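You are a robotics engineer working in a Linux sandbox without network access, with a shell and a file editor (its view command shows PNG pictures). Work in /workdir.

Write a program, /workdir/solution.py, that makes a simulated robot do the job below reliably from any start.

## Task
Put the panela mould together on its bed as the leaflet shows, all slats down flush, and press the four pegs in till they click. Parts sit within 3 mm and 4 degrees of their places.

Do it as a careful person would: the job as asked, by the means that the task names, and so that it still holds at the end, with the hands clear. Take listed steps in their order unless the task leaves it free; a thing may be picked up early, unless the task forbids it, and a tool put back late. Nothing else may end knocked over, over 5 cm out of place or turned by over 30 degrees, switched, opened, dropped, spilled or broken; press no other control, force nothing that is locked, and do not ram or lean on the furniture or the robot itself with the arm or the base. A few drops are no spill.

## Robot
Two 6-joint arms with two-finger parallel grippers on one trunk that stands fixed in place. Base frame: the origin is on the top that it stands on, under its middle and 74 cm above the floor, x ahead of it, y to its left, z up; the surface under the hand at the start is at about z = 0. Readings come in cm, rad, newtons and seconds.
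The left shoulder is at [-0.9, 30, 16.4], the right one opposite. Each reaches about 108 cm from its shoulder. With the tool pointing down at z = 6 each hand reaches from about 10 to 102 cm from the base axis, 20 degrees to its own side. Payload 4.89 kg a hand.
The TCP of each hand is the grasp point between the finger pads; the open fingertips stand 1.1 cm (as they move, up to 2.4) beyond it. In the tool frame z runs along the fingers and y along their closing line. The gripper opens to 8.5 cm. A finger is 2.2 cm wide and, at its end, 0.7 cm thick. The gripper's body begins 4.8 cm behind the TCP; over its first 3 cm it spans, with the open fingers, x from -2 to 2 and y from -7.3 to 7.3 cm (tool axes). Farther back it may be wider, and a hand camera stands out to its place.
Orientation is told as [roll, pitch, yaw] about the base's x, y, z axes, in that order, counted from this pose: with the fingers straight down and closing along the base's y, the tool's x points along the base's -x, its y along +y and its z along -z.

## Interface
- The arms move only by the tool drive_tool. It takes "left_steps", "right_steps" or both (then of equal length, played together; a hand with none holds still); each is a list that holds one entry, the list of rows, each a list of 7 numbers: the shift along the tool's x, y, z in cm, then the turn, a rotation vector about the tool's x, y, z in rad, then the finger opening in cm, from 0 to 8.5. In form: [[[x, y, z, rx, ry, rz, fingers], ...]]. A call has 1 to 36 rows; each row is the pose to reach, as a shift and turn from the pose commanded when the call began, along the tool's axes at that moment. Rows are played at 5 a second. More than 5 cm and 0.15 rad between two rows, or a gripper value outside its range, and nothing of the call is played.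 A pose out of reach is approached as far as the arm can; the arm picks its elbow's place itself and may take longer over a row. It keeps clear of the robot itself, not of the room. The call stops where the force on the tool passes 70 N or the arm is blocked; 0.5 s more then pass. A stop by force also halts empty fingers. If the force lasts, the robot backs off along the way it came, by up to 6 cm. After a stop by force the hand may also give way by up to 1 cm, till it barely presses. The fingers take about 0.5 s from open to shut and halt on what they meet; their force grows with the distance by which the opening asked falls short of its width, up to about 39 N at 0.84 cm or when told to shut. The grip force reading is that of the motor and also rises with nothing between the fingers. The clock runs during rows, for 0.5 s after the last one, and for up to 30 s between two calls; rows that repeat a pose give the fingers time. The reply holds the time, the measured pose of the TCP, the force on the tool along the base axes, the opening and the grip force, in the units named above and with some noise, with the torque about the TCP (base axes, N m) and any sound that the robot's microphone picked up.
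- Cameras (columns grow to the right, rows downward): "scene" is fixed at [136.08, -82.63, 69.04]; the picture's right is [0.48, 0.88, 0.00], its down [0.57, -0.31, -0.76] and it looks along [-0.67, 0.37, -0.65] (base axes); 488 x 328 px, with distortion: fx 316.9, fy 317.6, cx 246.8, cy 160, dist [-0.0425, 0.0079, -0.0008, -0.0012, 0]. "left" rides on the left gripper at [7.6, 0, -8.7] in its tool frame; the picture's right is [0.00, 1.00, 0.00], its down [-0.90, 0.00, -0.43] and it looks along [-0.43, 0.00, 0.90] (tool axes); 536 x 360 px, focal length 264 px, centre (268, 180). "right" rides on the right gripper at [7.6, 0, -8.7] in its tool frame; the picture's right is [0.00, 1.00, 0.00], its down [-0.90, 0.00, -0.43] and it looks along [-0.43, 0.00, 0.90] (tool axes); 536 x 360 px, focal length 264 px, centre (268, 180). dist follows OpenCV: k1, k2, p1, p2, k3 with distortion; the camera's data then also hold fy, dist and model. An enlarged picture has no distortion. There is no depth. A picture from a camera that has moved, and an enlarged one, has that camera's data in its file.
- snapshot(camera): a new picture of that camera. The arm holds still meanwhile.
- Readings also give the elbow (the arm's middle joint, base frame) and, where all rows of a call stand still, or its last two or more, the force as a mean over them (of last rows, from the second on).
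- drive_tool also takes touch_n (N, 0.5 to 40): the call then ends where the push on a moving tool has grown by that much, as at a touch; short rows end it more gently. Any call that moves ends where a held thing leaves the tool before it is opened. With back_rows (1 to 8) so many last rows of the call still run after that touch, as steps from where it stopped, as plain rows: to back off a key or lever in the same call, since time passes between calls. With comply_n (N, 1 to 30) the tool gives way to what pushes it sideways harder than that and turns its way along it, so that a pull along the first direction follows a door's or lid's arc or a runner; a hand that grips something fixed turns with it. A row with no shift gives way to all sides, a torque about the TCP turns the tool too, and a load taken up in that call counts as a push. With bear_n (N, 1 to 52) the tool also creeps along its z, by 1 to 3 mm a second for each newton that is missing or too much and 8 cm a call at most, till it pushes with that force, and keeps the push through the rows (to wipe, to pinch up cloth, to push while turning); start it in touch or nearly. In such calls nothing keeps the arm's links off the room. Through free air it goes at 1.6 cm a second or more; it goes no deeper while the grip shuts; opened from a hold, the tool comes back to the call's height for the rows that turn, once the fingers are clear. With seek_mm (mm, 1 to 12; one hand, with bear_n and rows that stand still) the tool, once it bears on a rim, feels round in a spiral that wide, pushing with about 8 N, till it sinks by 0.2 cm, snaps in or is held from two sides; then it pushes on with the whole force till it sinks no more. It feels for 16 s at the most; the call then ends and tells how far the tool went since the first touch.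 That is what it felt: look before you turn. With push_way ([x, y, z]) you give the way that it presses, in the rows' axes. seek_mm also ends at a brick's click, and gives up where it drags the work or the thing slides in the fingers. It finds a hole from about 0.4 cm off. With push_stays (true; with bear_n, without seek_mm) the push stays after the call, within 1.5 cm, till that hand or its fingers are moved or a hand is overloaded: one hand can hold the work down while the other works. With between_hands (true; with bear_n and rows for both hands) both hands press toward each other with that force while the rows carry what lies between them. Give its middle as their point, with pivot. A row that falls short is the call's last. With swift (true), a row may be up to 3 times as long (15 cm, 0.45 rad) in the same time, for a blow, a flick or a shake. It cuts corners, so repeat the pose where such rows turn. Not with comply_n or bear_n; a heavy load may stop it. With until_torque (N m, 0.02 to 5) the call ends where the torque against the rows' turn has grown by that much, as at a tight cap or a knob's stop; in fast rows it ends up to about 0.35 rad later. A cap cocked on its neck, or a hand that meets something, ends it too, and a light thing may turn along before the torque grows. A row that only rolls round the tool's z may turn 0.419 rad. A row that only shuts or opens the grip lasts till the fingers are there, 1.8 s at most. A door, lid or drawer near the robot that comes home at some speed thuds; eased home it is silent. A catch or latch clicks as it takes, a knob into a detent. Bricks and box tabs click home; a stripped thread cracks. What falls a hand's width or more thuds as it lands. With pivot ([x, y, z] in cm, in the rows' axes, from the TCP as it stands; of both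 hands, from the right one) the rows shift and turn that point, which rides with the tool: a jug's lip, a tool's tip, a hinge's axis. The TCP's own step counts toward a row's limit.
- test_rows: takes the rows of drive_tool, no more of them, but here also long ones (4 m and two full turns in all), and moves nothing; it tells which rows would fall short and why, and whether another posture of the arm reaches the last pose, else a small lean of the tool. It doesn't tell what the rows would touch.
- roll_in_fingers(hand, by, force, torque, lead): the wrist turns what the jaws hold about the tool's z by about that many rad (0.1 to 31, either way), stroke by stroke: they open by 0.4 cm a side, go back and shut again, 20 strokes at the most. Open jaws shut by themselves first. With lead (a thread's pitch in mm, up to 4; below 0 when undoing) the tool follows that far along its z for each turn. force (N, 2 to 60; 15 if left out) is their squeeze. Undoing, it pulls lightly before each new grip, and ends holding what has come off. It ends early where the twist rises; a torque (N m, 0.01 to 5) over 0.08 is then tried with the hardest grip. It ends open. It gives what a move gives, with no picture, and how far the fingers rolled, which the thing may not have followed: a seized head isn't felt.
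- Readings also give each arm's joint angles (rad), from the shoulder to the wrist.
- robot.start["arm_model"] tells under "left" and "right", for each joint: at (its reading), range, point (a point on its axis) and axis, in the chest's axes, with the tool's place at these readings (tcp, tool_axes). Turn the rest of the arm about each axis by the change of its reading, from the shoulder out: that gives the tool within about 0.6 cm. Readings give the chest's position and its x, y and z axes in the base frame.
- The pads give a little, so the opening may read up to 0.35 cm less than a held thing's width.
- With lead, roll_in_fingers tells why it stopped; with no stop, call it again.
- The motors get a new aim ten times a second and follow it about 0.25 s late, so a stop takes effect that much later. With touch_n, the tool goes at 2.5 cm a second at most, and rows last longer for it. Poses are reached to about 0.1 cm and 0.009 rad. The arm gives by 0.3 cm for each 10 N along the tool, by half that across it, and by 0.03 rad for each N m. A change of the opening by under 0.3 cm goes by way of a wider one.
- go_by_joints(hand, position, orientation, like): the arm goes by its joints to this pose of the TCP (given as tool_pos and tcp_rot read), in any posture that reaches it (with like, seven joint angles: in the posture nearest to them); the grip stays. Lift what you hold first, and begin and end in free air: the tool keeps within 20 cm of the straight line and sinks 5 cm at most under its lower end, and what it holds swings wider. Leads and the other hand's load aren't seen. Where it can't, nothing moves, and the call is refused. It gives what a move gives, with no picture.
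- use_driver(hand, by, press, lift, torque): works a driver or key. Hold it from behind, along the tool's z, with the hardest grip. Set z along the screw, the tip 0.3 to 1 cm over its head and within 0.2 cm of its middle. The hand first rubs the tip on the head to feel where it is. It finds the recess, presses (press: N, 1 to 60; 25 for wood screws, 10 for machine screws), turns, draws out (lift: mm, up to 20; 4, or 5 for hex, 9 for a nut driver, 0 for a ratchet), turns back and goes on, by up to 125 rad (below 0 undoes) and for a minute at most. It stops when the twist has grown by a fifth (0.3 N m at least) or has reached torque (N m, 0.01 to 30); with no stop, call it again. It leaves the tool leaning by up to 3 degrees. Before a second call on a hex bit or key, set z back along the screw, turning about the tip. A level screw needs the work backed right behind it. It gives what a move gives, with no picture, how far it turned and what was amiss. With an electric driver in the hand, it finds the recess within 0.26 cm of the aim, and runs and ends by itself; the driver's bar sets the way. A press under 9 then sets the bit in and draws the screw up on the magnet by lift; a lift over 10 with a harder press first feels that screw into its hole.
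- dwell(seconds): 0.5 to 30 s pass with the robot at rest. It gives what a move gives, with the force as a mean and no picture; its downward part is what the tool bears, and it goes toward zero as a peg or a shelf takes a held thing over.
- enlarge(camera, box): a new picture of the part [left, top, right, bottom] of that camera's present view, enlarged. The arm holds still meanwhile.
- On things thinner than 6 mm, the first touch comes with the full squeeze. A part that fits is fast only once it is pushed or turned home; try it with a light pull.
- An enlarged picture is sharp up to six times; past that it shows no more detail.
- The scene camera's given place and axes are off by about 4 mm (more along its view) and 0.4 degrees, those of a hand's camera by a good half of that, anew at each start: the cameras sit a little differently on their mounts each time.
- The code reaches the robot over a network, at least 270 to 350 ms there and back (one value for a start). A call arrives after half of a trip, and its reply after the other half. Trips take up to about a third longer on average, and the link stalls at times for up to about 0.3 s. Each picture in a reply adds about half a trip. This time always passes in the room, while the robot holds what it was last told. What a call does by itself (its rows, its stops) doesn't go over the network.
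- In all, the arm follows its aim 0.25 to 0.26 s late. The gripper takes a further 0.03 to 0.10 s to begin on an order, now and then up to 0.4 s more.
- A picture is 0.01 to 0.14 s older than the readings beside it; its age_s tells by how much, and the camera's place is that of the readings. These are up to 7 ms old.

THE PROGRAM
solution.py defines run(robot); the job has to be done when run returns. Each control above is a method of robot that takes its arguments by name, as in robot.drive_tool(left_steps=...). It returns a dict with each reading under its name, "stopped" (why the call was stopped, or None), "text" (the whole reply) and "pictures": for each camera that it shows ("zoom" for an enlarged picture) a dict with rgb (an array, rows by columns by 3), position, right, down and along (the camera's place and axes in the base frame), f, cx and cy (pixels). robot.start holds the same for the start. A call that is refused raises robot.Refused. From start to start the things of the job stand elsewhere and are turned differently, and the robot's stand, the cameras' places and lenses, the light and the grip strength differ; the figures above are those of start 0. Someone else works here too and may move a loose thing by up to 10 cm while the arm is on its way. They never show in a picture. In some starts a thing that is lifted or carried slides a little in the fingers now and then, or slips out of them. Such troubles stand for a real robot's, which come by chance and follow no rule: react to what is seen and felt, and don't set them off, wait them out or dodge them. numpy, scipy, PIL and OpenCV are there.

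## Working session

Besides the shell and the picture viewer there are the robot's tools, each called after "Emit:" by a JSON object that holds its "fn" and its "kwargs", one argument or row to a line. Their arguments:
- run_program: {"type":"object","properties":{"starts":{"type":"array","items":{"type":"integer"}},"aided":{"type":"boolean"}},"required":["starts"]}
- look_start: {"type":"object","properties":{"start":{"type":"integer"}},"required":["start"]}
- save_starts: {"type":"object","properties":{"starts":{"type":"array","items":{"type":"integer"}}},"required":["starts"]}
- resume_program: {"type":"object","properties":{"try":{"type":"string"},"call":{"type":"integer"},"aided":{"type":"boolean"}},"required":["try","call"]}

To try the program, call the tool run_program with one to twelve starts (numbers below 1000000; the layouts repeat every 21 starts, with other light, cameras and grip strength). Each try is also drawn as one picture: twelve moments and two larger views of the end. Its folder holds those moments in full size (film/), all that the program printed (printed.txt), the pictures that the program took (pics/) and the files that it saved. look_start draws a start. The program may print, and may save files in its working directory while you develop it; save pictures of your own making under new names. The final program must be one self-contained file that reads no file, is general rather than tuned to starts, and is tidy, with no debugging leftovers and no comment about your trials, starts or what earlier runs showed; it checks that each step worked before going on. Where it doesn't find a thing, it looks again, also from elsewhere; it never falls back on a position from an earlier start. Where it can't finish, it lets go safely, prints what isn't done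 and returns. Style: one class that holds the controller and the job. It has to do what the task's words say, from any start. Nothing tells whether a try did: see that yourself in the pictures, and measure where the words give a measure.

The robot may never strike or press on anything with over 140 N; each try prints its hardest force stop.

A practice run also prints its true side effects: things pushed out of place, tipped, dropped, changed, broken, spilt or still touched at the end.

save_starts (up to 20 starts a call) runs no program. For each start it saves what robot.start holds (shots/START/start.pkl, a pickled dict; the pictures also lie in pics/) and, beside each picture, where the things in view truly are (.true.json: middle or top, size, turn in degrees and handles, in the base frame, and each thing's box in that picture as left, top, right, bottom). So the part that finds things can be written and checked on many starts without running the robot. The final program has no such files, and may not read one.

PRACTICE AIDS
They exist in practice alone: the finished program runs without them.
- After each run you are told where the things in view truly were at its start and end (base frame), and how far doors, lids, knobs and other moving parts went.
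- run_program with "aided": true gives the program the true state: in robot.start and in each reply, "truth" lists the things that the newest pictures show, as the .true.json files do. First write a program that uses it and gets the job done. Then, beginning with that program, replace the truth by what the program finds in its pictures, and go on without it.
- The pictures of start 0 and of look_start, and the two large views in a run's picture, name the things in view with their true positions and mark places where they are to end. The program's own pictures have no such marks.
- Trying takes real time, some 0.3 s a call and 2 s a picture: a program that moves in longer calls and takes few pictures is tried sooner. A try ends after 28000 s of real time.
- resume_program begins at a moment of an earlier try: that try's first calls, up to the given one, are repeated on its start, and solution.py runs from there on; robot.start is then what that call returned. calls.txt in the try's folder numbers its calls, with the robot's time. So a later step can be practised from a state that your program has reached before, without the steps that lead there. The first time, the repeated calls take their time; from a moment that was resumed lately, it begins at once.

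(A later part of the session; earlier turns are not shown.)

```bash
cd /workdir && cat src/f_job.py | sed -n 331,700p
```

```text
        return False

    def inspect(self, part):
        """Look closely at a part. Returns it as it is seen now."""
        points = samples_of(part.kind, part.pose)
        views = self.look_round(points, 3, (22, 28, 35), 4) + [self.close_up("scene", points, 4)]
        for kinds, anyhow in ((PARTS, False), ([part.kind], True)):
            seen = [thing for thing in self.take_in(views, kinds, anyhow)
                    if thing.kind == part.kind and thing.score > (FAINT + PLAIN) / 2]
            if seen:
                return min(seen, key=lambda thing: norm(thing.pose[:3, 3] - points.mean(axis=0)))
        self.things, self.lost_at = self.besides(part), points.mean(axis=0)
        raise Trouble(f"the {part.kind} is not where it was")

    def measure_held(self, hand):
        """See how a part sits in the fingers now."""
        held = self.held[hand]
        views = self.glance(held.part.kind, held.part.pose)
        others = solid_of(self.besides(held.part))
        place, score = fit_in_fingers(held.part.kind, self.tool(hand), held.grip, views, others)
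        if score > FAINT:
            held.part.pose, held.grip = place, inverse(place) @ self.tool(hand)
        return score > FAINT

    # ------------------------------------------------------------ handling parts

    def way_to_pick(self, part, later):
        return best_pick(part, later, *self.world("right", part), self.spurned)

    def failures(self, part):
        """How often the fingers have missed a part where it is now."""
        return sum(distance(solid_of([part]), tool[None, :3, 3])[0] < 3 for tool in self.spurned)

    def pick(self, part, later):
        """Take up a part, or the one like it that is seen in its place."""
        part = self.inspect(part)
        way = self.way_to_pick(part, later)
        if (not way or self.failures(part) > 1) and self.shift(part, later):
            part = self.inspect(part)
            way = self.way_to_pick(part, later)
        if not way:
            self.spurned.append(part.pose)
            raise Trouble(f"the fingers can't get at the {part.kind}")
        self.spurned.append(way.tool)  # till it has worked
        self.opening["right"] = way.opening
        self.go("right", drawn_back(way.tool, HOVER))
        views = [self.close_up(name, samples_of(part.kind, part.pose), 3) for name in ("right", "scene")]
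        if agreement(part.kind, part.pose, views, solid_of(self.besides(part))) < FAINT and self.failures(part) < 2:
            raise Trouble(f"the {part.kind} seems to have moved")
        self.grasp("right", part, way)
        self.slide("right", drawn_back(self.tool("right"), HOVER))

    def touch(self, tool, beyond):
        """Bring the shut fingertips down to this pose of the tool and that far beyond, or till they meet something."""
        self.slide("right", raised(self.tool("right"), 1))
        self.set_fingers("right", 0)
        self.go("right", raised(tool, 3))
        if self.slide("right", raised(tool, 1), touch_n=3):
            self.slide("right", raised(tool, -beyond), 0.4, touch_n=2.5)

    def shift(self, part, later):
        """Bring a part out into the open with a fingertip. Tells whether there was a way to."""
        stroke = best_shift(part, later, *self.world("right", part))
        if not stroke:
            return False
        on_top = part.kind != "peg"
        self.touch(stroke.tool, 0.7 * on_top)
        if on_top:
            self.slide("right", raised(self.tool("right"), -0.25))
        start = self.tool("right")
        self.slide("right", shifted(start, stroke.shift), 0.5, touch_n=8 if on_top else 4)
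        part.pose, self.spurned = shifted(part.pose, 0.9 * (self.tool("right") - start)[:3, 3]), []
        self.slide("right", shifted(self.tool("right"), 0.4 * Z - 0.3 * unit(stroke.shift)))
        self.slide("right", raised(self.tool("right"), HOVER))
        return True

    def set_down(self, hand):
        """Lay what a hand holds on a free patch of a board."""
        held = self.held[hand]
        boards = [board for board in map(self.fixture, ("board", "rack")) if board]
        for tool in places_to_rest(hand, held, boards, self.world(hand))[:40:8]:
            try:
                self.go(hand, raised(tool, HOVER))
            except Trouble:
                if not self.held[hand]:
                    raise
            else:
                self.slide(hand, tool, 1.0, touch_n=4)
                self.let_go(hand)
                return
        raise Trouble(f"there is no place to lay down the {held.part.kind}")

    def regrip(self, later):
        """Let the left hand hold the slat by its end and turn it upright, and take it again from above."""
        part, bed = self.in_hand("right"), self.fixture("bed")
        board = (self.fixture("board") or bed).pose[:3, 3]
        spots = np.array([board + share * (bed.pose[:3, 3] - board) for share in (0.3, 0, 0.6, 1)])
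        ways = handovers(self.held["right"], spots, joined(worlds(self.besides(part))))
        if not ways:
            raise Trouble(f"there is no way to hand over the {part.kind}")
        way = ways[0]
        self.go("right", way.offer)
        self.measure_held("right")
        way.opening = self.opening["left"] = way.width + 3
        self.go("left", drawn_back(part.pose @ way.grip, 6))
        self.measure_held("right")
        way.tool = part.pose @ way.grip
        self.grasp("left", part, way)
        self.let_go("right", 8)
        self.go("left", way.upright)
        self.take_from_left(later)
        self.opening["left"] = WIDEST
        self.go("left", self.watch())

    def take_from_left(self, later):
        part = self.in_hand("left")
        for look in range(2):
            self.measure_held("left")
            way = self.way_to_pick(part, later)
            if not way:
                raise Trouble(f"the fingers can't get at the {part.kind} in the left hand")
            self.opening["right"] = way.opening = way.width + 2.5
            self.go("right", drawn_back(way.tool, HOVER))
        self.spurned.append(way.tool)
        self.grasp("right", part, way)
        self.let_go("left", 7)

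    def seat_for(self, slot):
        """Which way round the held part best goes into the slot: its pose there, or None."""
        held = self.held["right"]
        places = raised(slot.pose, slot.release) @ spins_of(slot.kind)
        tools = places @ held.grip
        costs = put_costs("right", tools, held.width, (0, 2, slot.hover - slot.release), joined(self.world("right")))
        costs += 0.3 * np.array([abs(stance("right", tool)[5] - stance("right", self.tool("right"))[5]) for tool in tools])
        if slot.kind == "peg":
            eye, tips = (self.tool("left") @ CAMERA)[:3, 3], carry(raised(slot.pose, slot.hover), [-2 * Z, -5 * Z])
            costs += [2 * hidden(moved(raised(tool, slot.hover - slot.release), self.load("right")), tips + 1.2 * unit(
                eye - tips), eye, -0.3).mean() - 1.5 * abs(tool[:3, 1] @ unit(eye - tips[0])) for tool in tools]
        fit_for_it = np.isfinite(costs.min()) and held.grip[2, 2] < -0.3 and abs(held.width - 2 * SHAPES[slot.kind].half[1]) < 0.01
        return places[costs.argmin()] if fit_for_it else None

    def insert(self, slot):
        """Bring the held part over its slot, see how it sits in the fingers, lower it in and let go."""
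        held, bed = self.held["right"], self.fixture("bed")
        for attempt in range(5):
            place = self.seat_for(slot)
            if place is None:
                raise Trouble(f"the {slot.kind} can't be seated as it is held")
            self.go("right", raised(place @ held.grip, slot.hover - slot.release + 1))
            expected, slot_was = held.part.pose, slot.pose
            self.follow(bed, self.glance("bed", bed.pose))
            if not self.measure_held("right"):
                raise Trouble(f"the {slot.kind} is not seen in the fingers")
            if misfit(slot.kind, expected, held.part.pose) > 0.5 or slot.pose is not slot_was:
                continue
            goal = place @ held.grip
            for rise in (slot.entry + 0.6, slot.entry + 0.5):
                self.slide("right", raised(goal, rise - slot.release), 1.0, touch_n=8)
            self.slide("right", raised(goal, -0.1), 1.0, touch_n=8)
            rise = (self.tool("right") - goal)[2, 3] + slot.release
            if rise < slot.entry - 0.7 or rise < slot.entry + 0.2 and attempt > 1:
                self.let_go("right")
                self.things = self.besides(held.part)
                return
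            self.slide("right", raised(goal, slot.hover - slot.release))
        raise Trouble(f"the {slot.kind} did not go in")

    def look_into(self, slot, views):
        """See whether a part stands in the slot, and whether it is down on its seat."""
        kind, half = slot.kind, SHAPES[slot.kind].half
        self.things, slot.part = self.besides(slot.part), None
        starts = [raised(slot.pose, rise) for rise in ((0, 1, 2, 3) if kind == "peg" else (0, 1, 1.8, 3.6))]
        if kind != "peg":
            starts += [raised(slot.pose, rise) @ pose(axes=turn(way * rise / half[0] * Y))
                       for rise, way in product((0.7, 1.8), (1, -1))]
        place, score = best_fit(kind, starts, views, solid_of(self.things))
        off = (inverse(slot.pose) @ place)[:3]
        if score > FAINT and norm(off[:2, 3]) < 0.4 and off[2, 3] < slot.entry - 0.5 and off[2, 2] > 0.98:
            slot.part = Record(kind=kind, pose=raised(slot.pose, off[2, 3]) if kind == "peg" else place, score=score)
            self.things.append(slot.part)
        down = slot.part is not None and misfit(kind, slot.pose, slot.part.pose) < SEATED
        slot.done = down and (slot.done or kind != "peg")
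        if down:
            slot.part.pose = slot.pose
        return down

    def press_home(self, slot):
        """Press a peg in till it clicks, or a slat down where it stands highest."""
        for force in (25, 45):
            spot = max((top_of(slot.part, share) for share in (0, -0.5, 0.5)), key=lambda top: top[2])
            seat = slot.pose[2, 3] + (HEAD_HALF if slot.kind == "peg" else SLAT_HEIGHT / 2)
            tools = touches([spot], [0], ALL_ROUND)
            costs = stroke_costs(tools, (seat - spot[2]) * Z, joined(self.world("right", slot.part)))
            if not np.isfinite(costs.min()):
                raise Trouble(f"the fingers can't get at the {slot.kind} to press it")
            tool = tools[costs.argmin()]
            self.touch(tool, 0.7)
            self.drive("right", [self.tool("right")] * 8, bear_n=force)
            clicked = "snap" in self.readings["text"] or "click" in self.readings["text"]
            felt_down = abs(self.tool("right")[2, 3] - fingertip(0) - seat) < SEATED
            self.slide("right", raised(tool, HOVER))
            if slot.kind == "peg" and felt_down and (clicked or force > 25):
                slot.part.pose, slot.done = slot.pose, True
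            else:
                self.look_into(slot, self.glance(slot.kind, raised(slot.pose, 1)))
            if slot.done or not slot.part:
                break
        if not slot.done:
            slot.part, self.lost_at = None, None if slot.part else slot.pose[:3, 3]
            raise Trouble(f"the {slot.kind} did not go home")

    def fill(self, slot):
        """One try at getting a part into a slot. One that has fallen onto the bed is taken first."""
        later = seat_costs(slot.kind, slot, joined(self.world("right", *self.loose(slot.kind))))
        costs, bed = [], solid_of([self.fixture("bed")])
        for part in self.loose(slot.kind):
            way = self.way_to_pick(part, np.minimum(later, REGRIP))
            on_bed = part.pose[2, 3] > BED_TOP and overlaps(part.kind, raised(part.pose, -3), bed, 0.5)
            costs.append((way.cost if way else 20) + 3 * self.failures(part) - 20 * on_bed)
        self.pick(self.loose(slot.kind)[np.argmin(costs)], np.minimum(later, REGRIP))
        if self.seat_for(slot) is None:
            if slot.kind == "peg":
                return self.set_down("right")
            self.regrip(later)
        self.insert(slot)
        self.look_into(slot, self.glance(slot.kind, raised(slot.pose, 1)))
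        if not slot.part:
            self.lost_at = slot.pose[:3, 3]
            raise Trouble(f"the {slot.kind} is not seen in its place")

    def check_mould(self, slots):
        """Look at the mould from all sides, and see how these slots are filled."""
        bed = self.fixture("bed")
        points = bed.pose[:3, 3] + (CORNERS * (14, 10, 3) + (0, 0, 6)) @ bed.pose[:3, :3].T
        views = self.look_round(points, 3, (30,), 1) + [self.close_up(name, points, 1) for name in ("left", "scene")]
        self.follow(bed, views)
        for slot in slots:
            strays = [part for part in self.loose(slot.kind) if norm((part.pose - slot.pose)[:2, 3]) < 0.5]
            self.things = self.besides(*strays)
            self.look_into(slot, views)

    def recover(self, slot):
        """After trouble: empty the hands, and see where things have got to."""
        if self.held["left"] and not self.held["right"]:
            with suppress(Trouble):
                self.take_from_left(np.zeros(len(grips_of(self.in_hand("left").kind).costs)))
        for hand in HANDS:
            if self.held[hand]:
                self.set_down(hand)
        if norm((self.tool("left") - self.watch())[:3, 3]) > 1:
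            self.opening["left"] = WIDEST
            self.go("left", self.watch())
        if self.lost_at is not None and norm((self.lost_at - self.fixture("bed").pose[:3, 3])[:2]) < 20:
            self.check_mould([one for one in self.slots if one.part or one is slot])
        if self.lost_at is not None and not slot.part:
            self.look_for_lost()
        self.lost_at = None

    def assemble(self):
        """Work through the slots in their order till a look at the finished mould finds them all done."""
        troubled = None
        for _ in range(STEPS):
            slot = next((slot for slot in self.slots if not slot.done), None)
            try:
                if troubled:
                    self.recover(troubled)
                    troubled = None
                elif not slot:
                    self.check_mould(self.slots)
                    if all(slot.done for slot in self.slots):
                        return
                elif slot.part:
                    self.press_home(slot)
                elif self.loose(slot.kind):
                    self.fill(slot)
                elif not self.search(slot.kind):
                    print(f"No {slot.kind} is to be seen on the bench.")
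                    break
            except Trouble as trouble:
                print(f"Trying again: {trouble}.")
                troubled = troubled or slot
        raise Trouble("the mould could not be finished")

    def withdraw(self):
        """Put down what is still held, and lift the hands clear."""
        for hand in HANDS:
            with suppress(Trouble):
                if self.held[hand]:
                    self.set_down(hand)
            with suppress(Trouble):
                if self.held[hand]:
                    self.slide(hand, raised(self.tool(hand), -self.tool(hand)[2, 3]), 1.0, touch_n=4)
                    self.let_go(hand)
                self.slide(hand, raised(self.tool(hand), max(25 - self.tool(hand)[2, 3], 0)))

    def run(self):
        try:
            self.survey()
            self.assemble()
            print("The mould is together, with all slats flush and the four pegs pressed home.")
        except Trouble as trouble:
            left = [slot.kind for slot in self.slots if not slot.done] if self.slots else list(PARTS)
            print(f"Stopping: {trouble}. Not in place: {', '.join(left)}.")
        finally:
            self.withdraw()


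def run(robot):
    MouldJob(robot).run()
```

```bash
cd /workdir && cat src/d_arm.py src/e_plan.py
```

```text
# ---------------------------------------------------------------- the arms
# The figures are those of the right arm; the left one is its mirror image.

SHOULDER = np.array([6.0, -42.0, 16.4])
UPPER_ARM, FOREARM, UPPER_ARM_SIDE, WRIST_SIDE, WRIST_DROP, HAND_LENGTH = 42.5, 39.2, 13.8, 13.4, 10.0, 24.2
JOINT_RANGES = np.array([(-2.9, 2.9), (-1.6, 1.9), (0.3, 2.8), (-1.05, 4.65), (0.35, 2.8), (-2.95, 2.95)])
MIRROR = {"right": np.array([1, 1, 1]), "left": np.array([1, -1, 1])}
LINK_RADII = (5.2, 6.3, 4.9, 4.9, 4.9, 4.5)  # from the upper arm to the hand, with some to spare
LINK_SPHERES = (12, 4, 14, 6, 5, 5)  # how many spheres stand for each link


def arm_at(hand, tools):
    """For each pose of the tool: the joint angles, and the two ends of each of the arm's links."""
    x, y, z, place = np.moveaxis(tools[:, :3] * MIRROR[hand][:, None], 2, 0)
    wrist = place - HAND_LENGTH * z - SHOULDER
    pan = np.arctan2(wrist[:, 1], wrist[:, 0]) - np.arcsin(WRIST_SIDE / np.maximum(norm(wrist[:, :2]), WRIST_SIDE))
    ahead = np.stack([np.cos(pan), np.sin(pan), 0 * pan], axis=1)
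    side = np.cross(Z, ahead)
    drop = unit(np.cross(z, side))
    out, up = dot(wrist - WRIST_DROP * drop, ahead), (wrist - WRIST_DROP * drop)[:, 2]
    bend = np.arccos(np.clip((out ** 2 + up ** 2 - UPPER_ARM ** 2 - FOREARM ** 2) / (2 * UPPER_ARM * FOREARM), -1, 1))
    lift = np.arctan2(out, up) - np.arctan2(FOREARM * np.sin(bend), UPPER_ARM + FOREARM * np.cos(bend))
    nod = wrap(lift + bend + np.pi / 2 - np.arctan2(dot(drop, ahead), drop[:, 2]) - 1.8) + 1.8
    roll = np.arctan2(MIRROR[hand][1] * dot(drop, y), -dot(drop, x))
    joints = np.stack([pan, lift, bend, nod, np.arccos(np.clip(dot(z, side), -1, 1)), roll], axis=1)
    elbow = UPPER_ARM * (np.sin(lift)[:, None] * ahead + np.cos(lift)[:, None] * Z)
    knuckle = wrist - WRIST_DROP * drop
    outer = UPPER_ARM_SIDE * side
    links = [(outer + elbow / 3, outer + elbow), (outer + elbow, elbow + 2 * side),
             (elbow, knuckle - WRIST_SIDE * side), (knuckle - (WRIST_SIDE + 1.5) * side, knuckle),
             (knuckle - 2 * drop, wrist), (wrist - 2 * z, wrist + 10.5 * z)]
    return joints, (np.array(links) + SHOULDER) * MIRROR[hand]


def arm_solid(hand, tool):
    links = arm_at(hand, tool[None])[1][:, :, 0]
    return joined([box((-r, r), (-r, r), (-r, norm(b - a) + r), pose(a, turn_onto(Z, unit(b - a))))
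                   for (a, b), r in zip(links, 0.9 * np.array(LINK_RADII))])


def within_range(joints):
    return ((joints > JOINT_RANGES[:, 0]) & (joints < JOINT_RANGES[:, 1])).all(axis=-1)


def stance(hand, tool):
    """A pose as place, lean and yaw, with the yaw counted on as far as the wrist is wound."""
    lean = turn_of(turn_onto(-Z, tool[:3, 2]))
    yaw = heading((turn(-lean) @ tool[:3, :3] @ DOWN)[:, 0])
    joints = arm_at(hand, tool[None])[0][0]
    wound = MIRROR[hand][1] * (joints[0] - joints[5])
    return np.array([*tool[:3, 3], *lean[:2], wound + wrap(yaw - wound)])


def path_through(hand, tools, step=3.5):
    """Poses along straight lines through the given ones, close enough together to be rows."""
    keys = [stance(hand, tool) for tool in tools]
    stances = []
    for a, b in zip(keys, keys[1:]):
        rows = max(norm(b[:3] - a[:3]) / step, (norm(b[3:5] - a[3:5]) + abs(b[5] - a[5])) / 0.135)
        stances += list(np.linspace(a, b, int(rows) + 2)[1:])
    stances = np.array(stances)
    turns = Rotation.from_rotvec(stances[:, 3:] * (1, 1, 0)) * Rotation.from_rotvec(stances[:, 3:] * Z)
    return stacked(stances[:, :3], turns.as_matrix() @ DOWN)


def looking_at(target, away, bearing, dip):
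    """The tool's pose that has its camera look at target from that far away."""
    along = np.array([np.cos(bearing) * np.cos(dip), np.sin(bearing) * np.cos(dip), -np.sin(dip)])
    right = np.array([-np.sin(bearing), np.cos(bearing), 0])
    return pose(target - away * along, np.array([right, np.cross(along, right), along]).T) @ inverse(CAMERA)


# ---------------------------------------------------------------- keeping clear

BERTH = 1.8  # the gap kept on the way
LEAST = 0.14  # the narrowest gap that a finger goes into
HOVER = 4.5  # how far from a part the fingers stop before they slide onto it
FURNITURE = joined([box((-50, 200), (-200, 200), (-5, 0)), box((-9, 9), (-9, 9), (0, 99))])  # bench and trunk
ALONG_BENCH = -45 * DEG
BENCH = pose((12, 12, 0), turn(ALONG_BENCH * Z))  # x runs along the middle of the bench
ALL_ROUND = np.arange(0, 360, 15) * DEG
UNSEEN = box((-50, 33), (0, 70), (0, 14))  # the bench before the left arm, which the survey leaves out


def off_bench(point):
    """How far a point is outside the part of the bench that is well clear of its edges."""
    return distance(box((10, 115), (-30, 13), (-9, 99), BENCH), point[None])[0]


def worlds(things):
    """What stands on the bench, and the floor that it stands on: the bench's top and the boards.
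    The floor is set a little low, since a fingertip may brush it."""
    frames, halves = joined([FURNITURE, solid_of(things)])
    flat = is_flat((frames, halves))
    return (frames[~flat], halves[~flat]), (raised(frames[flat], -0.1), halves[flat])


def bounds(solid):
    extent = np.einsum("nij,nj->ni", np.abs(solid[0][:, :3, :3]), solid[1])
    return solid[0][:, :3, 3] - extent, solid[0][:, :3, 3] + extent


def near_pairs(world, low, high):
    """The pairs of a box of the world and a span (from low to high) whose bounds overlap."""
    lows, highs = bounds(world)
    near = np.flatnonzero(((lows < high.max(axis=0)) & (highs > low.min(axis=0))).all(axis=1))
    meet = np.ones((len(near), len(low)), bool)
    for k in range(3):
        meet &= (lows[near, k, None] < high[:, k]) & (highs[near, k, None] > low[:, k])
    i, j = np.nonzero(meet)
    return near[i], j


def gaps(solid, poses, world, ample):
    """For each pose of the solid, how far it is from the world at least, up to ample; below 0 they overlap."""
    least = np.full(len(poses), ample)
    if not len(poses):
        return least
    frames, halves = (poses[:, None] @ solid[0]).reshape(-1, 4, 4), np.tile(solid[1], (len(poses), 1))
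    low, high = bounds((frames, halves))
    i, j = near_pairs(world, low - ample, high + ample)
    between = np.einsum("ni,nij->nj", frames[j, :3, 3] - world[0][i, :3, 3], world[0][i, :3, :3])
    near = norm(np.maximum(np.abs(between) - world[1][i], 0)) < norm(halves)[j] + ample
    i, j, between = i[near], j[near], between[near]
    axes = frames[j, :3, :3].transpose(0, 2, 1) @ world[0][i, :3, :3]
    own = np.broadcast_to(np.eye(3), axes.shape)
    ways = unit(np.concatenate([own, axes, np.cross(own[:, :, None], axes[:, None]).reshape(-1, 9, 3) + 1e-6], axis=1))
    apart = (np.abs(dot(ways, between[:, None])) - dot(np.abs(ways), world[1][i, None])
             - dot(np.abs(ways @ axes.transpose(0, 2, 1)), halves[j, None]))
    np.minimum.at(least, j // len(solid[1]), apart.max(axis=1))
    return least


def clearance(hand, tools, load, world, ample=1.0):
    """For each pose of the tool, the least gap that the arm and the load (a solid in the tool's
    frame) leave to the world, up to ample. It is far below 0 for a pose out of reach."""
    joints, links = arm_at(hand, tools)
    least, left = np.full(len(tools), -99.0), np.flatnonzero(within_range(joints))
    if len(left):
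        least[left] = gaps(load, tools[left], world, ample)
        for (a, b), radius, count in zip(links[:, :, left], LINK_RADII, LINK_SPHERES):
            centres = np.linspace(a, b, count, axis=1).reshape(-1, 3)
            i, j = near_pairs(world, centres - radius - ample, centres + radius + ample)
            local = np.einsum("ni,nij->nj", centres[j] - world[0][i, :3, 3], world[0][i, :3, :3])
            np.minimum.at(least, left[j // count], norm(np.maximum(np.abs(local) - world[1][i], 0)) - radius)
    return least


@cache
def hand_solid(opening):
    return joined([fingers(min(opening, WIDEST)), BODY])


def route(hand, start, goal, load, world, flare):
    """Rows that take the tool from start to goal, or None. From the gaps at its ends
    the way has to widen by flare for each cm, till it has a good berth."""
    ends = np.array([start, goal])
    end_gaps = clearance(hand, ends, load, world, BERTH + 0.2)

    def clear(tools):
        away = norm(tools[:, None, :3, 3] - ends[:, :3, 3])
        needed = np.minimum((end_gaps - 0.1 + flare * away).min(axis=1), BERTH)
        return clearance(hand, tools, load, world, BERTH + 0.2) > np.maximum(needed, min(end_gaps[0], 0) - 0.1)

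    if end_gaps[1] < 0:
        return None
    stops = []
    for (here, there), rise, pull in product((ends, ends[::-1]), (0, 4, 9, 16, 26), (0, 9, 22)):
        place = here[:3, 3] + rise * Z + pull * unit((SHOULDER * MIRROR[hand] - here[:3, 3]) * (1, 1, 0))
        stops += [pose(place, axes) for axes in (here[:3, :3], turn_onto(here[:3, 2], -Z) @ here[:3, :3], there[:3, :3])]
    stops = np.concatenate([ends, np.array(stops)[clear(np.array(stops))]])
    stances = np.array([stance(hand, stop) for stop in stops])
    apart = stances[:, None] - stances
    lengths = norm(apart[..., :3]) + 8 * norm(apart[..., 3:]) + 2
    checked = set()
    while len(checked) < 400:
        total, before = dijkstra(np.where(np.isfinite(lengths), lengths, 0), indices=1, return_predecessors=True)
        if not np.isfinite(total[0]):
            break
        chain = [0]
        while chain[-1] != 1:
            chain.append(before[chain[-1]])
        for a, b in zip(chain, chain[1:]):
            if (a, b) not in checked:
                checked.add((a, b))
                if not clear(path_through(hand, stops[[a, b]], 1.5)).all():
                    lengths[a, b] = lengths[b, a] = np.inf
                    break
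        else:
            return path_through(hand, stops[chain])
    return None


def viewpoints(target, points, count, aways, tool, load, world):
    """Poses of the right hand, the nearest first, whose camera sees the points from different sides."""
    options = np.array(list(product(aways, np.arange(0, 360, 20) * DEG, np.array([42, 54, 66, 78, 89]) * DEG)))
    tools = np.array([looking_at(target, *option) for option in options])
    fine = (clearance("right", tools, load, world, BERTH + 1) > BERTH) & (tools[:, 2, 3] > 13)
    tools, eyes = tools[fine], (tools[fine] @ CAMERA)[:, :3, 3]
    seen = np.array([1 - hidden(world, points, eye, 0.1).mean() for eye in eyes])
    merits, chosen = 3 * seen - 0.04 * options[fine, 0] - 0.3 * options[fine, 2], []
    for _ in range(min(count, len(tools))):
        travel = norm(np.array([stance("right", other) - stance("right", tool) for other in tools])[:, 3:])
        alikeness = (unit(eyes - target) @ unit(eyes[chosen] - target).T).max(axis=1, initial=0.5)
        chosen.append(np.argmax(merits - 0.12 * travel - 2 * (1 - np.arccos(np.minimum(alikeness, 1)))))
        tool = tools[chosen[-1]]
    return tools[chosen]


# ---------------------------------------------------------------- grips
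# A grip is the pose of the tool in the frame of the part that it holds.

def pinches(kind, frame, width, face, enough, tips, slants, cost=0.0):
    """Grips that shut along the frame's y on a face (points, of which enough make a full hold), with the
    fingertips at one of the (x, z) tips and the fingers at one of the slants (degrees) from straight down."""
    tools = np.array([pose((x, 0, z), turn(slant * DEG * Y) @ DOWN) for (x, z), slant in product(tips, slants)])
    across, _, along = np.moveaxis(within((tools, None), face), 2, 0)
    touched = (np.abs(across) < 1.0) & (np.abs(along + 1.6) < 1.5)
    count = np.maximum(touched.sum(axis=1), 1)
    middles = carry(frame, touched @ face / count[:, None])
    costs = cost + 3 * np.maximum(1 - count / enough, 0) + (dot(touched, across) / count) ** 2 + 0.1 * abs(middles[:, 0])
    tilts = 0.55 * (-along * touched).max(axis=1) / width
    tools = frame @ tools @ pose((0, 0, -fingertip(width)))
    keep = touched.sum(axis=1) > enough / 2
    keep[keep] = gaps(hand_solid(width + 0.7), tools[keep], SHAPES[kind].solid, 0.3) > 0.25
    return tools[keep], np.full(keep.sum(), width), costs[keep], middles[keep], tilts[keep]


@cache
def grips_of(kind):
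    """The grips of a part, with their widths, their costs, the middles of what the pads touch, and
    by how much the hand may be tilted against the part, which then turns as the fingers shut."""
    rolled = [pose(axes=turn(quarter * np.pi / 2 * X)) for quarter in range(4)]
    if kind == "peg":
        head, shaft = spaced(-0.9, 0.8, 0.1)[:, None] * Z, spaced(-5.2, -1.1, 0.1)[:, None] * Z
        families = [(rolled[0], 2 * HEAD_RADIUS, head, 16, product(spaced(-1.2, 1.2, 0.3), repeat=2),
                     range(-120, 121, 10)),
                    (rolled[0], 2 * SHAFT_RADIUS, shaft, 18, product(spaced(-0.6, 0.6, 0.2), spaced(-4.9, -2.5, 0.6)),
                     [side * slant for side in (1, -1) for slant in range(60, 181, 15)], 1.0)]
        ends = np.array([*ring(HEAD_HALF * Z, HEAD_RADIUS - BEVEL)[:, 0], *[-PEG_TIP * Z] * 12])
        for frame, skew, pitch in product(rolled[1::2], range(-18, 19, 6), range(-14, 15, 7)):
            frame = pose(SHAPES[kind].middle, turn(skew * DEG * frame[:3, 2]) @ turn(pitch * DEG * X)) @ frame
            families.append((frame, PEG_TIP + HEAD_HALF + 0.1, carry(inverse(frame), ends), 28,
                             product(spaced(-1.2, 1.2, 0.2), spaced(-1.05, 0.3, 0.15)), [0], 3 + abs(skew) / 12))
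    else:
        families, (x, y, z) = [], SHAPES[kind].half
        for frame, (width, height) in zip(rolled, [(y, z), (z, y)] * 2):
            face = np.array(list(product(spaced(0.1 - x, x - 0.1, 0.25), [0], spaced(0.1 - height, height - 0.1, 0.2))))
            for side in (1, -1):
                face = face[distance(SHAPES[kind].solid, carry(frame, face + side * (width - 0.05) * Y)) < 0]
            depths = (1.5, 1.9, 2.4, 2.9) if height == z else (0.75, 0.95, 1.5)
            tips = list(product(spaced(1 - x, x - 1, 0.52), height - np.array(depths)))
            families.append((frame, 2 * width, face, 85 if height == z else 38, tips, range(-60, 61, 15)))
            families += [(frame, 2 * width, face, 85 if height == z else 38, [(end * (x - 3), 0)], [90 * end])
                         for end in (1, -1)]
        if kind == "long slat":
            tooth = x - BEAM_AT[1] - (2.2 + PLAY) / 2
            face = np.array(list(product(spaced(0.1 - y, y - 0.1, 0.2), [0], spaced(0.1, z - 0.3, 0.2))))
            families += [(pose((end * (x - tooth / 2), 0, 0), turn(np.pi / 2 * Z)), tooth, face, 22,
                          product(spaced(-0.6, 0.6, 0.2), spaced(0.3, 2.1, 0.3)), range(-150, 151, 10), 3.0)
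                         for end in (1, -1)]
    columns = zip(*[pinches(kind, *family) for family in families])
    return Record(**dict(zip(("poses", "widths", "costs", "middles", "tilts"), map(np.concatenate, columns))))


def spins_of(kind):
    """The turns about its own z that leave a part as it was."""
    return np.array([pose(axes=turn(angle * Z)) for angle in (ALL_ROUND if kind == "peg" else (0, np.pi))])


def squared(kind, place):
    """A part's pose; a peg's is spun so that its y is level."""
    if kind != "peg":
        return place
    return pose(place[:3, 3], turn(heading(place[:3, 2]) * Z) @ turn(np.arccos(min(place[2, 2], 1)) * Y))


def raised(tools, rise):
    return pose((0, 0, rise)) @ tools


def drawn_back(tools, by):
    """The poses from which the fingers slide onto a part: above it where they can, else behind it."""
    closing = tools[..., :3, 1]
    way = np.where(np.abs(tools[..., 2:3, 2]) > 0.3, unit(Z - closing[..., 2:] * closing), -tools[..., :3, 2])
    tools = tools.copy()
    tools[..., :3, 3] += by * way
    return tools


def awkwardness(hand, tools):
    """A cost for leaning the tool and for nearing the ends of the joints' ranges."""
    joints = arm_at(hand, tools)[0]
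    slack = np.minimum(joints - JOINT_RANGES[:, 0], JOINT_RANGES[:, 1] - joints).min(axis=1)
    lean = np.arccos(np.clip(-tools[:, 2, 2], -1, 1))
    return np.where(slack > 0, 1.2 * lean ** 2 + 0.3 * lean + 3 * np.maximum(0.3 - slack, 0), np.inf)


def tightness(gap):
    return np.where(gap > LEAST, 0.9 / np.clip(gap, LEAST, 0.9) - 1, np.inf)


def put_costs(hand, tools, width, rises, world):
    """The cost of bringing a part down by these rises to each pose of the tool, and letting go there."""
    costs = awkwardness(hand, tools)
    least = np.ones(len(tools))
    for rise, opening in [(0, width), *product(rises, [width + 1.0])]:
        left = np.flatnonzero(np.isfinite(costs) & (least > LEAST))
        least[left] = np.minimum(least[left], clearance(hand, raised(tools[left], rise), hand_solid(opening), world))
    return costs + tightness(least)


def seat_costs(kind, slot, world):
    """For each grip of a part, the cost of bringing it into the slot with the right hand."""
    grips, spins = grips_of(kind), spins_of(kind)[::2 if kind == "peg" else 1]
    costs = np.full(len(grips.costs), np.inf)
    fit_for_it = (grips.poses[:, 2, 2] < -0.4) & np.isclose(grips.widths, 2 * SHAPES[kind].half[1])
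    if fit_for_it.any():
        tools = (raised(slot.pose, slot.release) @ spins[:, None] @ grips.poses[fit_for_it]).reshape(-1, 4, 4)
        each = put_costs("right", tools, 2 * SHAPES[kind].half[1], (0, 2, slot.hover - slot.release), world)
        costs[fit_for_it] = each.reshape(len(spins), -1).min(axis=0)
    return costs


def pick_costs(tools, width, world, floor, part):
    """For each pose of the tool: the cost of sliding the fingers onto a part there, and the best opening for it."""
    openings = np.minimum(width + np.array([0.7, 1.2, 2.0, 3.0]), WIDEST)
    costs = np.full((len(openings), len(tools)), np.inf)
    left, least = np.arange(len(tools)), np.ones(len(tools))
    for row, opening in enumerate([width, *openings], -1):
        low = clearance("right", tools[left], hand_solid(opening), floor)
        least[left] = np.minimum(least[left], np.where(low > LEAST, low + 0.2, low))
        left = left[least[left] > LEAST]
        least[left] = np.minimum(least[left], clearance("right", tools[left], hand_solid(opening), world))
        left = left[least[left] > LEAST]
        if row >= 0:
            on_way = [clearance("right", drawn_back(tools[left], back), hand_solid(opening), joined([world, part]))
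                      for back in (0, 2, HOVER)]
            costs[row, left] = tightness(np.min([least[left], *on_way], axis=0)) + 0.03 * opening
    return costs.min(axis=0), openings[costs.argmin(axis=0)]


def best_pick(part, later, world, floor, spurned):
    """The cheapest way for the right hand to take a part, given what each grip costs later on; or None.
    The floor is what lies flat under the part, and spurned are poses of the tool that have failed."""
    grips, spins = grips_of(part.kind), squared(part.kind, part.pose) @ spins_of(part.kind)
    tilts = np.zeros(1) if part.kind == "peg" else np.arange(-49, 50, 7) * DEG
    usable = np.isfinite(later)[:, None] & (np.abs(tilts) < np.maximum(grips.tilts, 0.13)[:, None])
    g, t, s = np.nonzero(np.repeat(usable[..., None], len(spins), axis=2))
    askew = Rotation.from_rotvec(tilts[t, None] * X).as_matrix()
    tools = spins[s] @ stacked(grips.middles[g], askew) @ stacked(-grips.middles[g], np.eye(3)) @ grips.poses[g]
    costs = later[g] + grips.costs[g] + 3 * np.abs(tilts[t]) + awkwardness("right", tools)
    costs[tools[:, 2, 2] > -0.35] = np.inf
    for tool in spurned:
        costs += 3 * (norm(tools[:, :3, 3] - tool[:3, 3]) < 2) * (np.abs(tools[:, :3, 1] @ tool[:3, 1]) > 0.9)
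    order, best = np.argsort(costs)[:np.isfinite(costs).sum()], Record(cost=np.inf)
    for batch in np.array_split(order, len(order) // 400 + 1):
        batch = batch[costs[batch] < best.cost - 0.2]
        for width in np.unique(grips.widths[g[batch]]):
            some = batch[grips.widths[g[batch]] == width]
            totals, openings = pick_costs(tools[some], width, world, floor, solid_of([part]))
            totals += costs[some]
            if totals.min() < best.cost:
                i = totals.argmin()
                best = Record(cost=totals[i], tool=tools[some[i]], grip=grips.poses[g[some[i]]], width=width,
                              opening=openings[i])
    return best if np.isfinite(best.cost) else None


def top_of(part, share):
    """A spot on top of a part: on a peg's head, or that share of the way from a slat's middle to its end."""
    if part.kind == "peg":
        return part.pose[:3, 3] + HEAD_HALF * Z
    half = SHAPES[part.kind].half
    return carry(part.pose, share * half * X) + half[1:] @ np.abs(part.pose[2, 1:3]) * Z


def touches(spots, leans, yaws):
    """Poses of the right hand that put its shut fingertips on the spots, leaning outward by these degrees."""
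    outward = np.cross(unit((spots[0] - SHOULDER) * (1, 1, 0)), Z)
    return np.array([pose(spot, turn(lean * DEG * outward) @ turn(yaw * Z) @ DOWN) @ pose(-fingertip(0) * Z)
                     for spot, lean, yaw in product(spots, leans, yaws)])


def stroke_costs(tools, shift, world):
    """For each pose of the right hand, the cost of coming down to it with shut fingers and shifting from there."""
    costs = awkwardness("right", tools)
    for by in (3 * Z, *spaced(0, 1, 2 / max(norm(shift), 2))[:, None] * shift):
        left = np.flatnonzero(np.isfinite(costs))
        gap = clearance("right", shifted(tools[left], by), hand_solid(0), world)
        costs[left] = np.maximum(costs[left], awkwardness("right", tools[left]) + tightness(gap))
    return costs


def best_stroke(part, shift, world):
    """How a fingertip best shifts a part: a slat by drawing on its top, a peg by pushing its head."""
    if part.kind == "peg":
        way, aside = unit(shift), np.cross(Z, unit(shift))
        behind = part.pose[:3, 3] - 2.8 * way
        spots = [behind + off * aside + rise * Z for off, rise in product((0, -0.4, 0.4, -0.8, 0.8), (0.2, 0.55))]
        tools = touches(spots, (0, -8, 15), heading(aside) + np.array([0, np.pi]))
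        costs = 2 * norm(tools[:, :3, 3] + fingertip(0) * tools[:, :3, 2] - behind)
        costs[gaps(hand_solid(0), tools, solid_of([part]), 1.0) < LEAST] = np.inf
        shift = shift + way
    else:
        tools = touches([top_of(part, share) for share in (0, -0.5, 0.5)], (0, 20, 35), ALL_ROUND)
        costs = 0.3 * norm((tools[:, :3, 3] - part.pose[:3, 3])[:, :2])
    costs += stroke_costs(tools, shift, world)
    return Record(cost=costs.min(), tool=tools[costs.argmin()], shift=shift)


def best_shift(part, later, world, floor):
    """The stroke that best brings a part to where it can be gripped, or None."""
    around, middle = joined([world, floor]), part.pose[:3, 3]
    body = box(*[(-0.5, 0.5)] * 3) if part.kind == "peg" else SHAPES[part.kind].solid  # a peg's shaft will follow
    lies_flat = part.kind != "peg" and abs(part.pose[2, 1]) > 0.7
    options = []
    for length, angle in product((3, 6, 9, 13, 18), np.arange(0, 360, 5) * DEG):
        shift = length * turn((heading(level_axis(part.kind, part.pose)) + angle) * Z) @ X
        places = np.array([shifted(part.pose, share * shift + 0.15 * Z) for share in spaced(0, 1, 1 / length)])
        room = gaps(body, places, around, 1.0)
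        if room.min() > min(room[0], 0.1) - 0.1:
            cost = 0.3 * length + 6 * (not lies_flat) * abs(np.sin(angle))
            options.append((cost + 2 * max(off_bench(middle + shift) - off_bench(middle), 0), shift))
    best, tried = Record(cost=np.inf), []
    for cost, shift in sorted(options, key=lambda option: option[0]):
        if cost + 3 < best.cost and len(tried) < 24 and all(norm(shift - other) > 2 for other in tried):
            stroke = best_stroke(part, shift, around)
            if cost + stroke.cost + 3 < best.cost:
                tried.append(shift)
                way = best_pick(Record(kind=part.kind, pose=shifted(part.pose, shift)), later, world, floor, [])
                stroke.cost += cost + (way.cost if way else 30)
                best = min(best, stroke, key=lambda one: one.cost)
    return best if np.isfinite(best.cost) else None


def places_to_rest(hand, held, boards, world):
    """Poses of the tool that lay what it holds on a free patch of a board, the best first."""
    kind = held.part.kind
    if kind == "peg":
        rests = turn(83 * DEG * Y) @ spins_of(kind)[:, :3, :3]
    else:
        rests = np.array([turn(slope * DEG * Y) @ turn(roll * DEG * X)
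                          for slope, roll in product((0, -25, 25, -50, 50), (0, 90, 180, 270))])
    spots = np.concatenate([carry(board.pose, list(product((-7, 0, 7), (-6, 0, 6), [BOARD_TOP]))) for board in boards])
    depths = -(SHAPES[kind].outline[:, 0] @ rests[:, 2].T).min(axis=0)
    rest, spot, yaw, drop = np.array(list(product(range(len(rests)), range(len(spots)), range(0, 360, 30), (1, 6, 15)))).T
    places = stacked(spots[spot] + (depths[rest] + drop / 10)[:, None] * Z,
                     Rotation.from_rotvec(yaw[:, None] * DEG * Z).as_matrix() @ rests[rest])
    tools = places @ held.grip
    costs = awkwardness(hand, tools) + drop / 3 + 0.05 * norm(spots - boards[0].pose[:3, 3])[spot]
    if kind != "peg":
        costs += 2 * (places[:, 2, 2] < 0.99) + 8 * np.abs(places[:, 2, 0])
    best = np.argsort(costs)[:1500]
    best = best[np.isfinite(costs[best])]
    crowding = 4 - gaps(SHAPES[kind].solid, places[best], world[0], 4.0)
    costs = costs[best] + np.where(crowding < 3.5, crowding, np.inf)
    costs += put_costs(hand, tools[best], held.width, (0, 4.5), joined(world))
    return tools[best][np.argsort(costs)[:np.isfinite(costs).sum()]]


def handovers(held, spots, world):
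    """Ways for the left hand to take a slat by its end and hold it upright for the right one, the best first."""
    kind, grips = held.part.kind, grips_of(held.part.kind)
    options = np.array(list(product(range(len(spots)), (16, 18, 21), range(0, 360, 15), (0, 90, 180, 270))))
    upright = stacked(spots[options[:, 0]] + options[:, 1:2] * Z, Rotation.from_rotvec(options[:, 2:3] * DEG * Z).as_matrix())
    offered = upright @ stacked(0 * options[:, :3], Rotation.from_rotvec(options[:, 3:] * DEG * X).as_matrix())
    load = joined([hand_solid(held.width + 1), moved(inverse(held.grip), SHAPES[kind].solid)])
    costs = awkwardness("right", offered @ held.grip) + 0.2 * options[:, 1] + 0.3 * options[:, 0]
    costs[clearance("right", offered @ held.grip, load, world, 2.0) < BERTH] = np.inf
    ways = []
    for i in np.flatnonzero(np.abs(grips.poses[:, 0, 2]) > 0.99):
        grip, width = grips.poses[i], grips.widths[i]
        if gaps(hand_solid(width + 3), grip[None], moved(held.grip, hand_solid(held.width + 2)), 2.0)[0] < BERTH:
            continue
        total = costs + grips.costs[i] + 0.5 * width
        for tools in (offered @ grip, drawn_back(offered @ grip, 6), upright @ grip, drawn_back(upright @ grip, 6)):
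            total += awkwardness("left", tools) / 2
            total[clearance("left", tools, hand_solid(width + 3), joined([world, UNSEEN])) < 0.9] = np.inf
        wound = arm_at("left", offered @ grip)[0][:, 5] - arm_at("left", upright @ grip)[0][:, 5]
        total += 0.5 * np.abs(wound) + awkwardness("right", upright @ pose((0, 0, 8), DOWN)).clip(max=9)
        ways += [Record(cost=total[k], offer=offered[k] @ held.grip, upright=upright[k] @ grip, grip=grip, width=width)
                 for k in np.argsort(total)[:10] if np.isfinite(total[k])]
    return sorted(ways, key=lambda way: way.cost)
```

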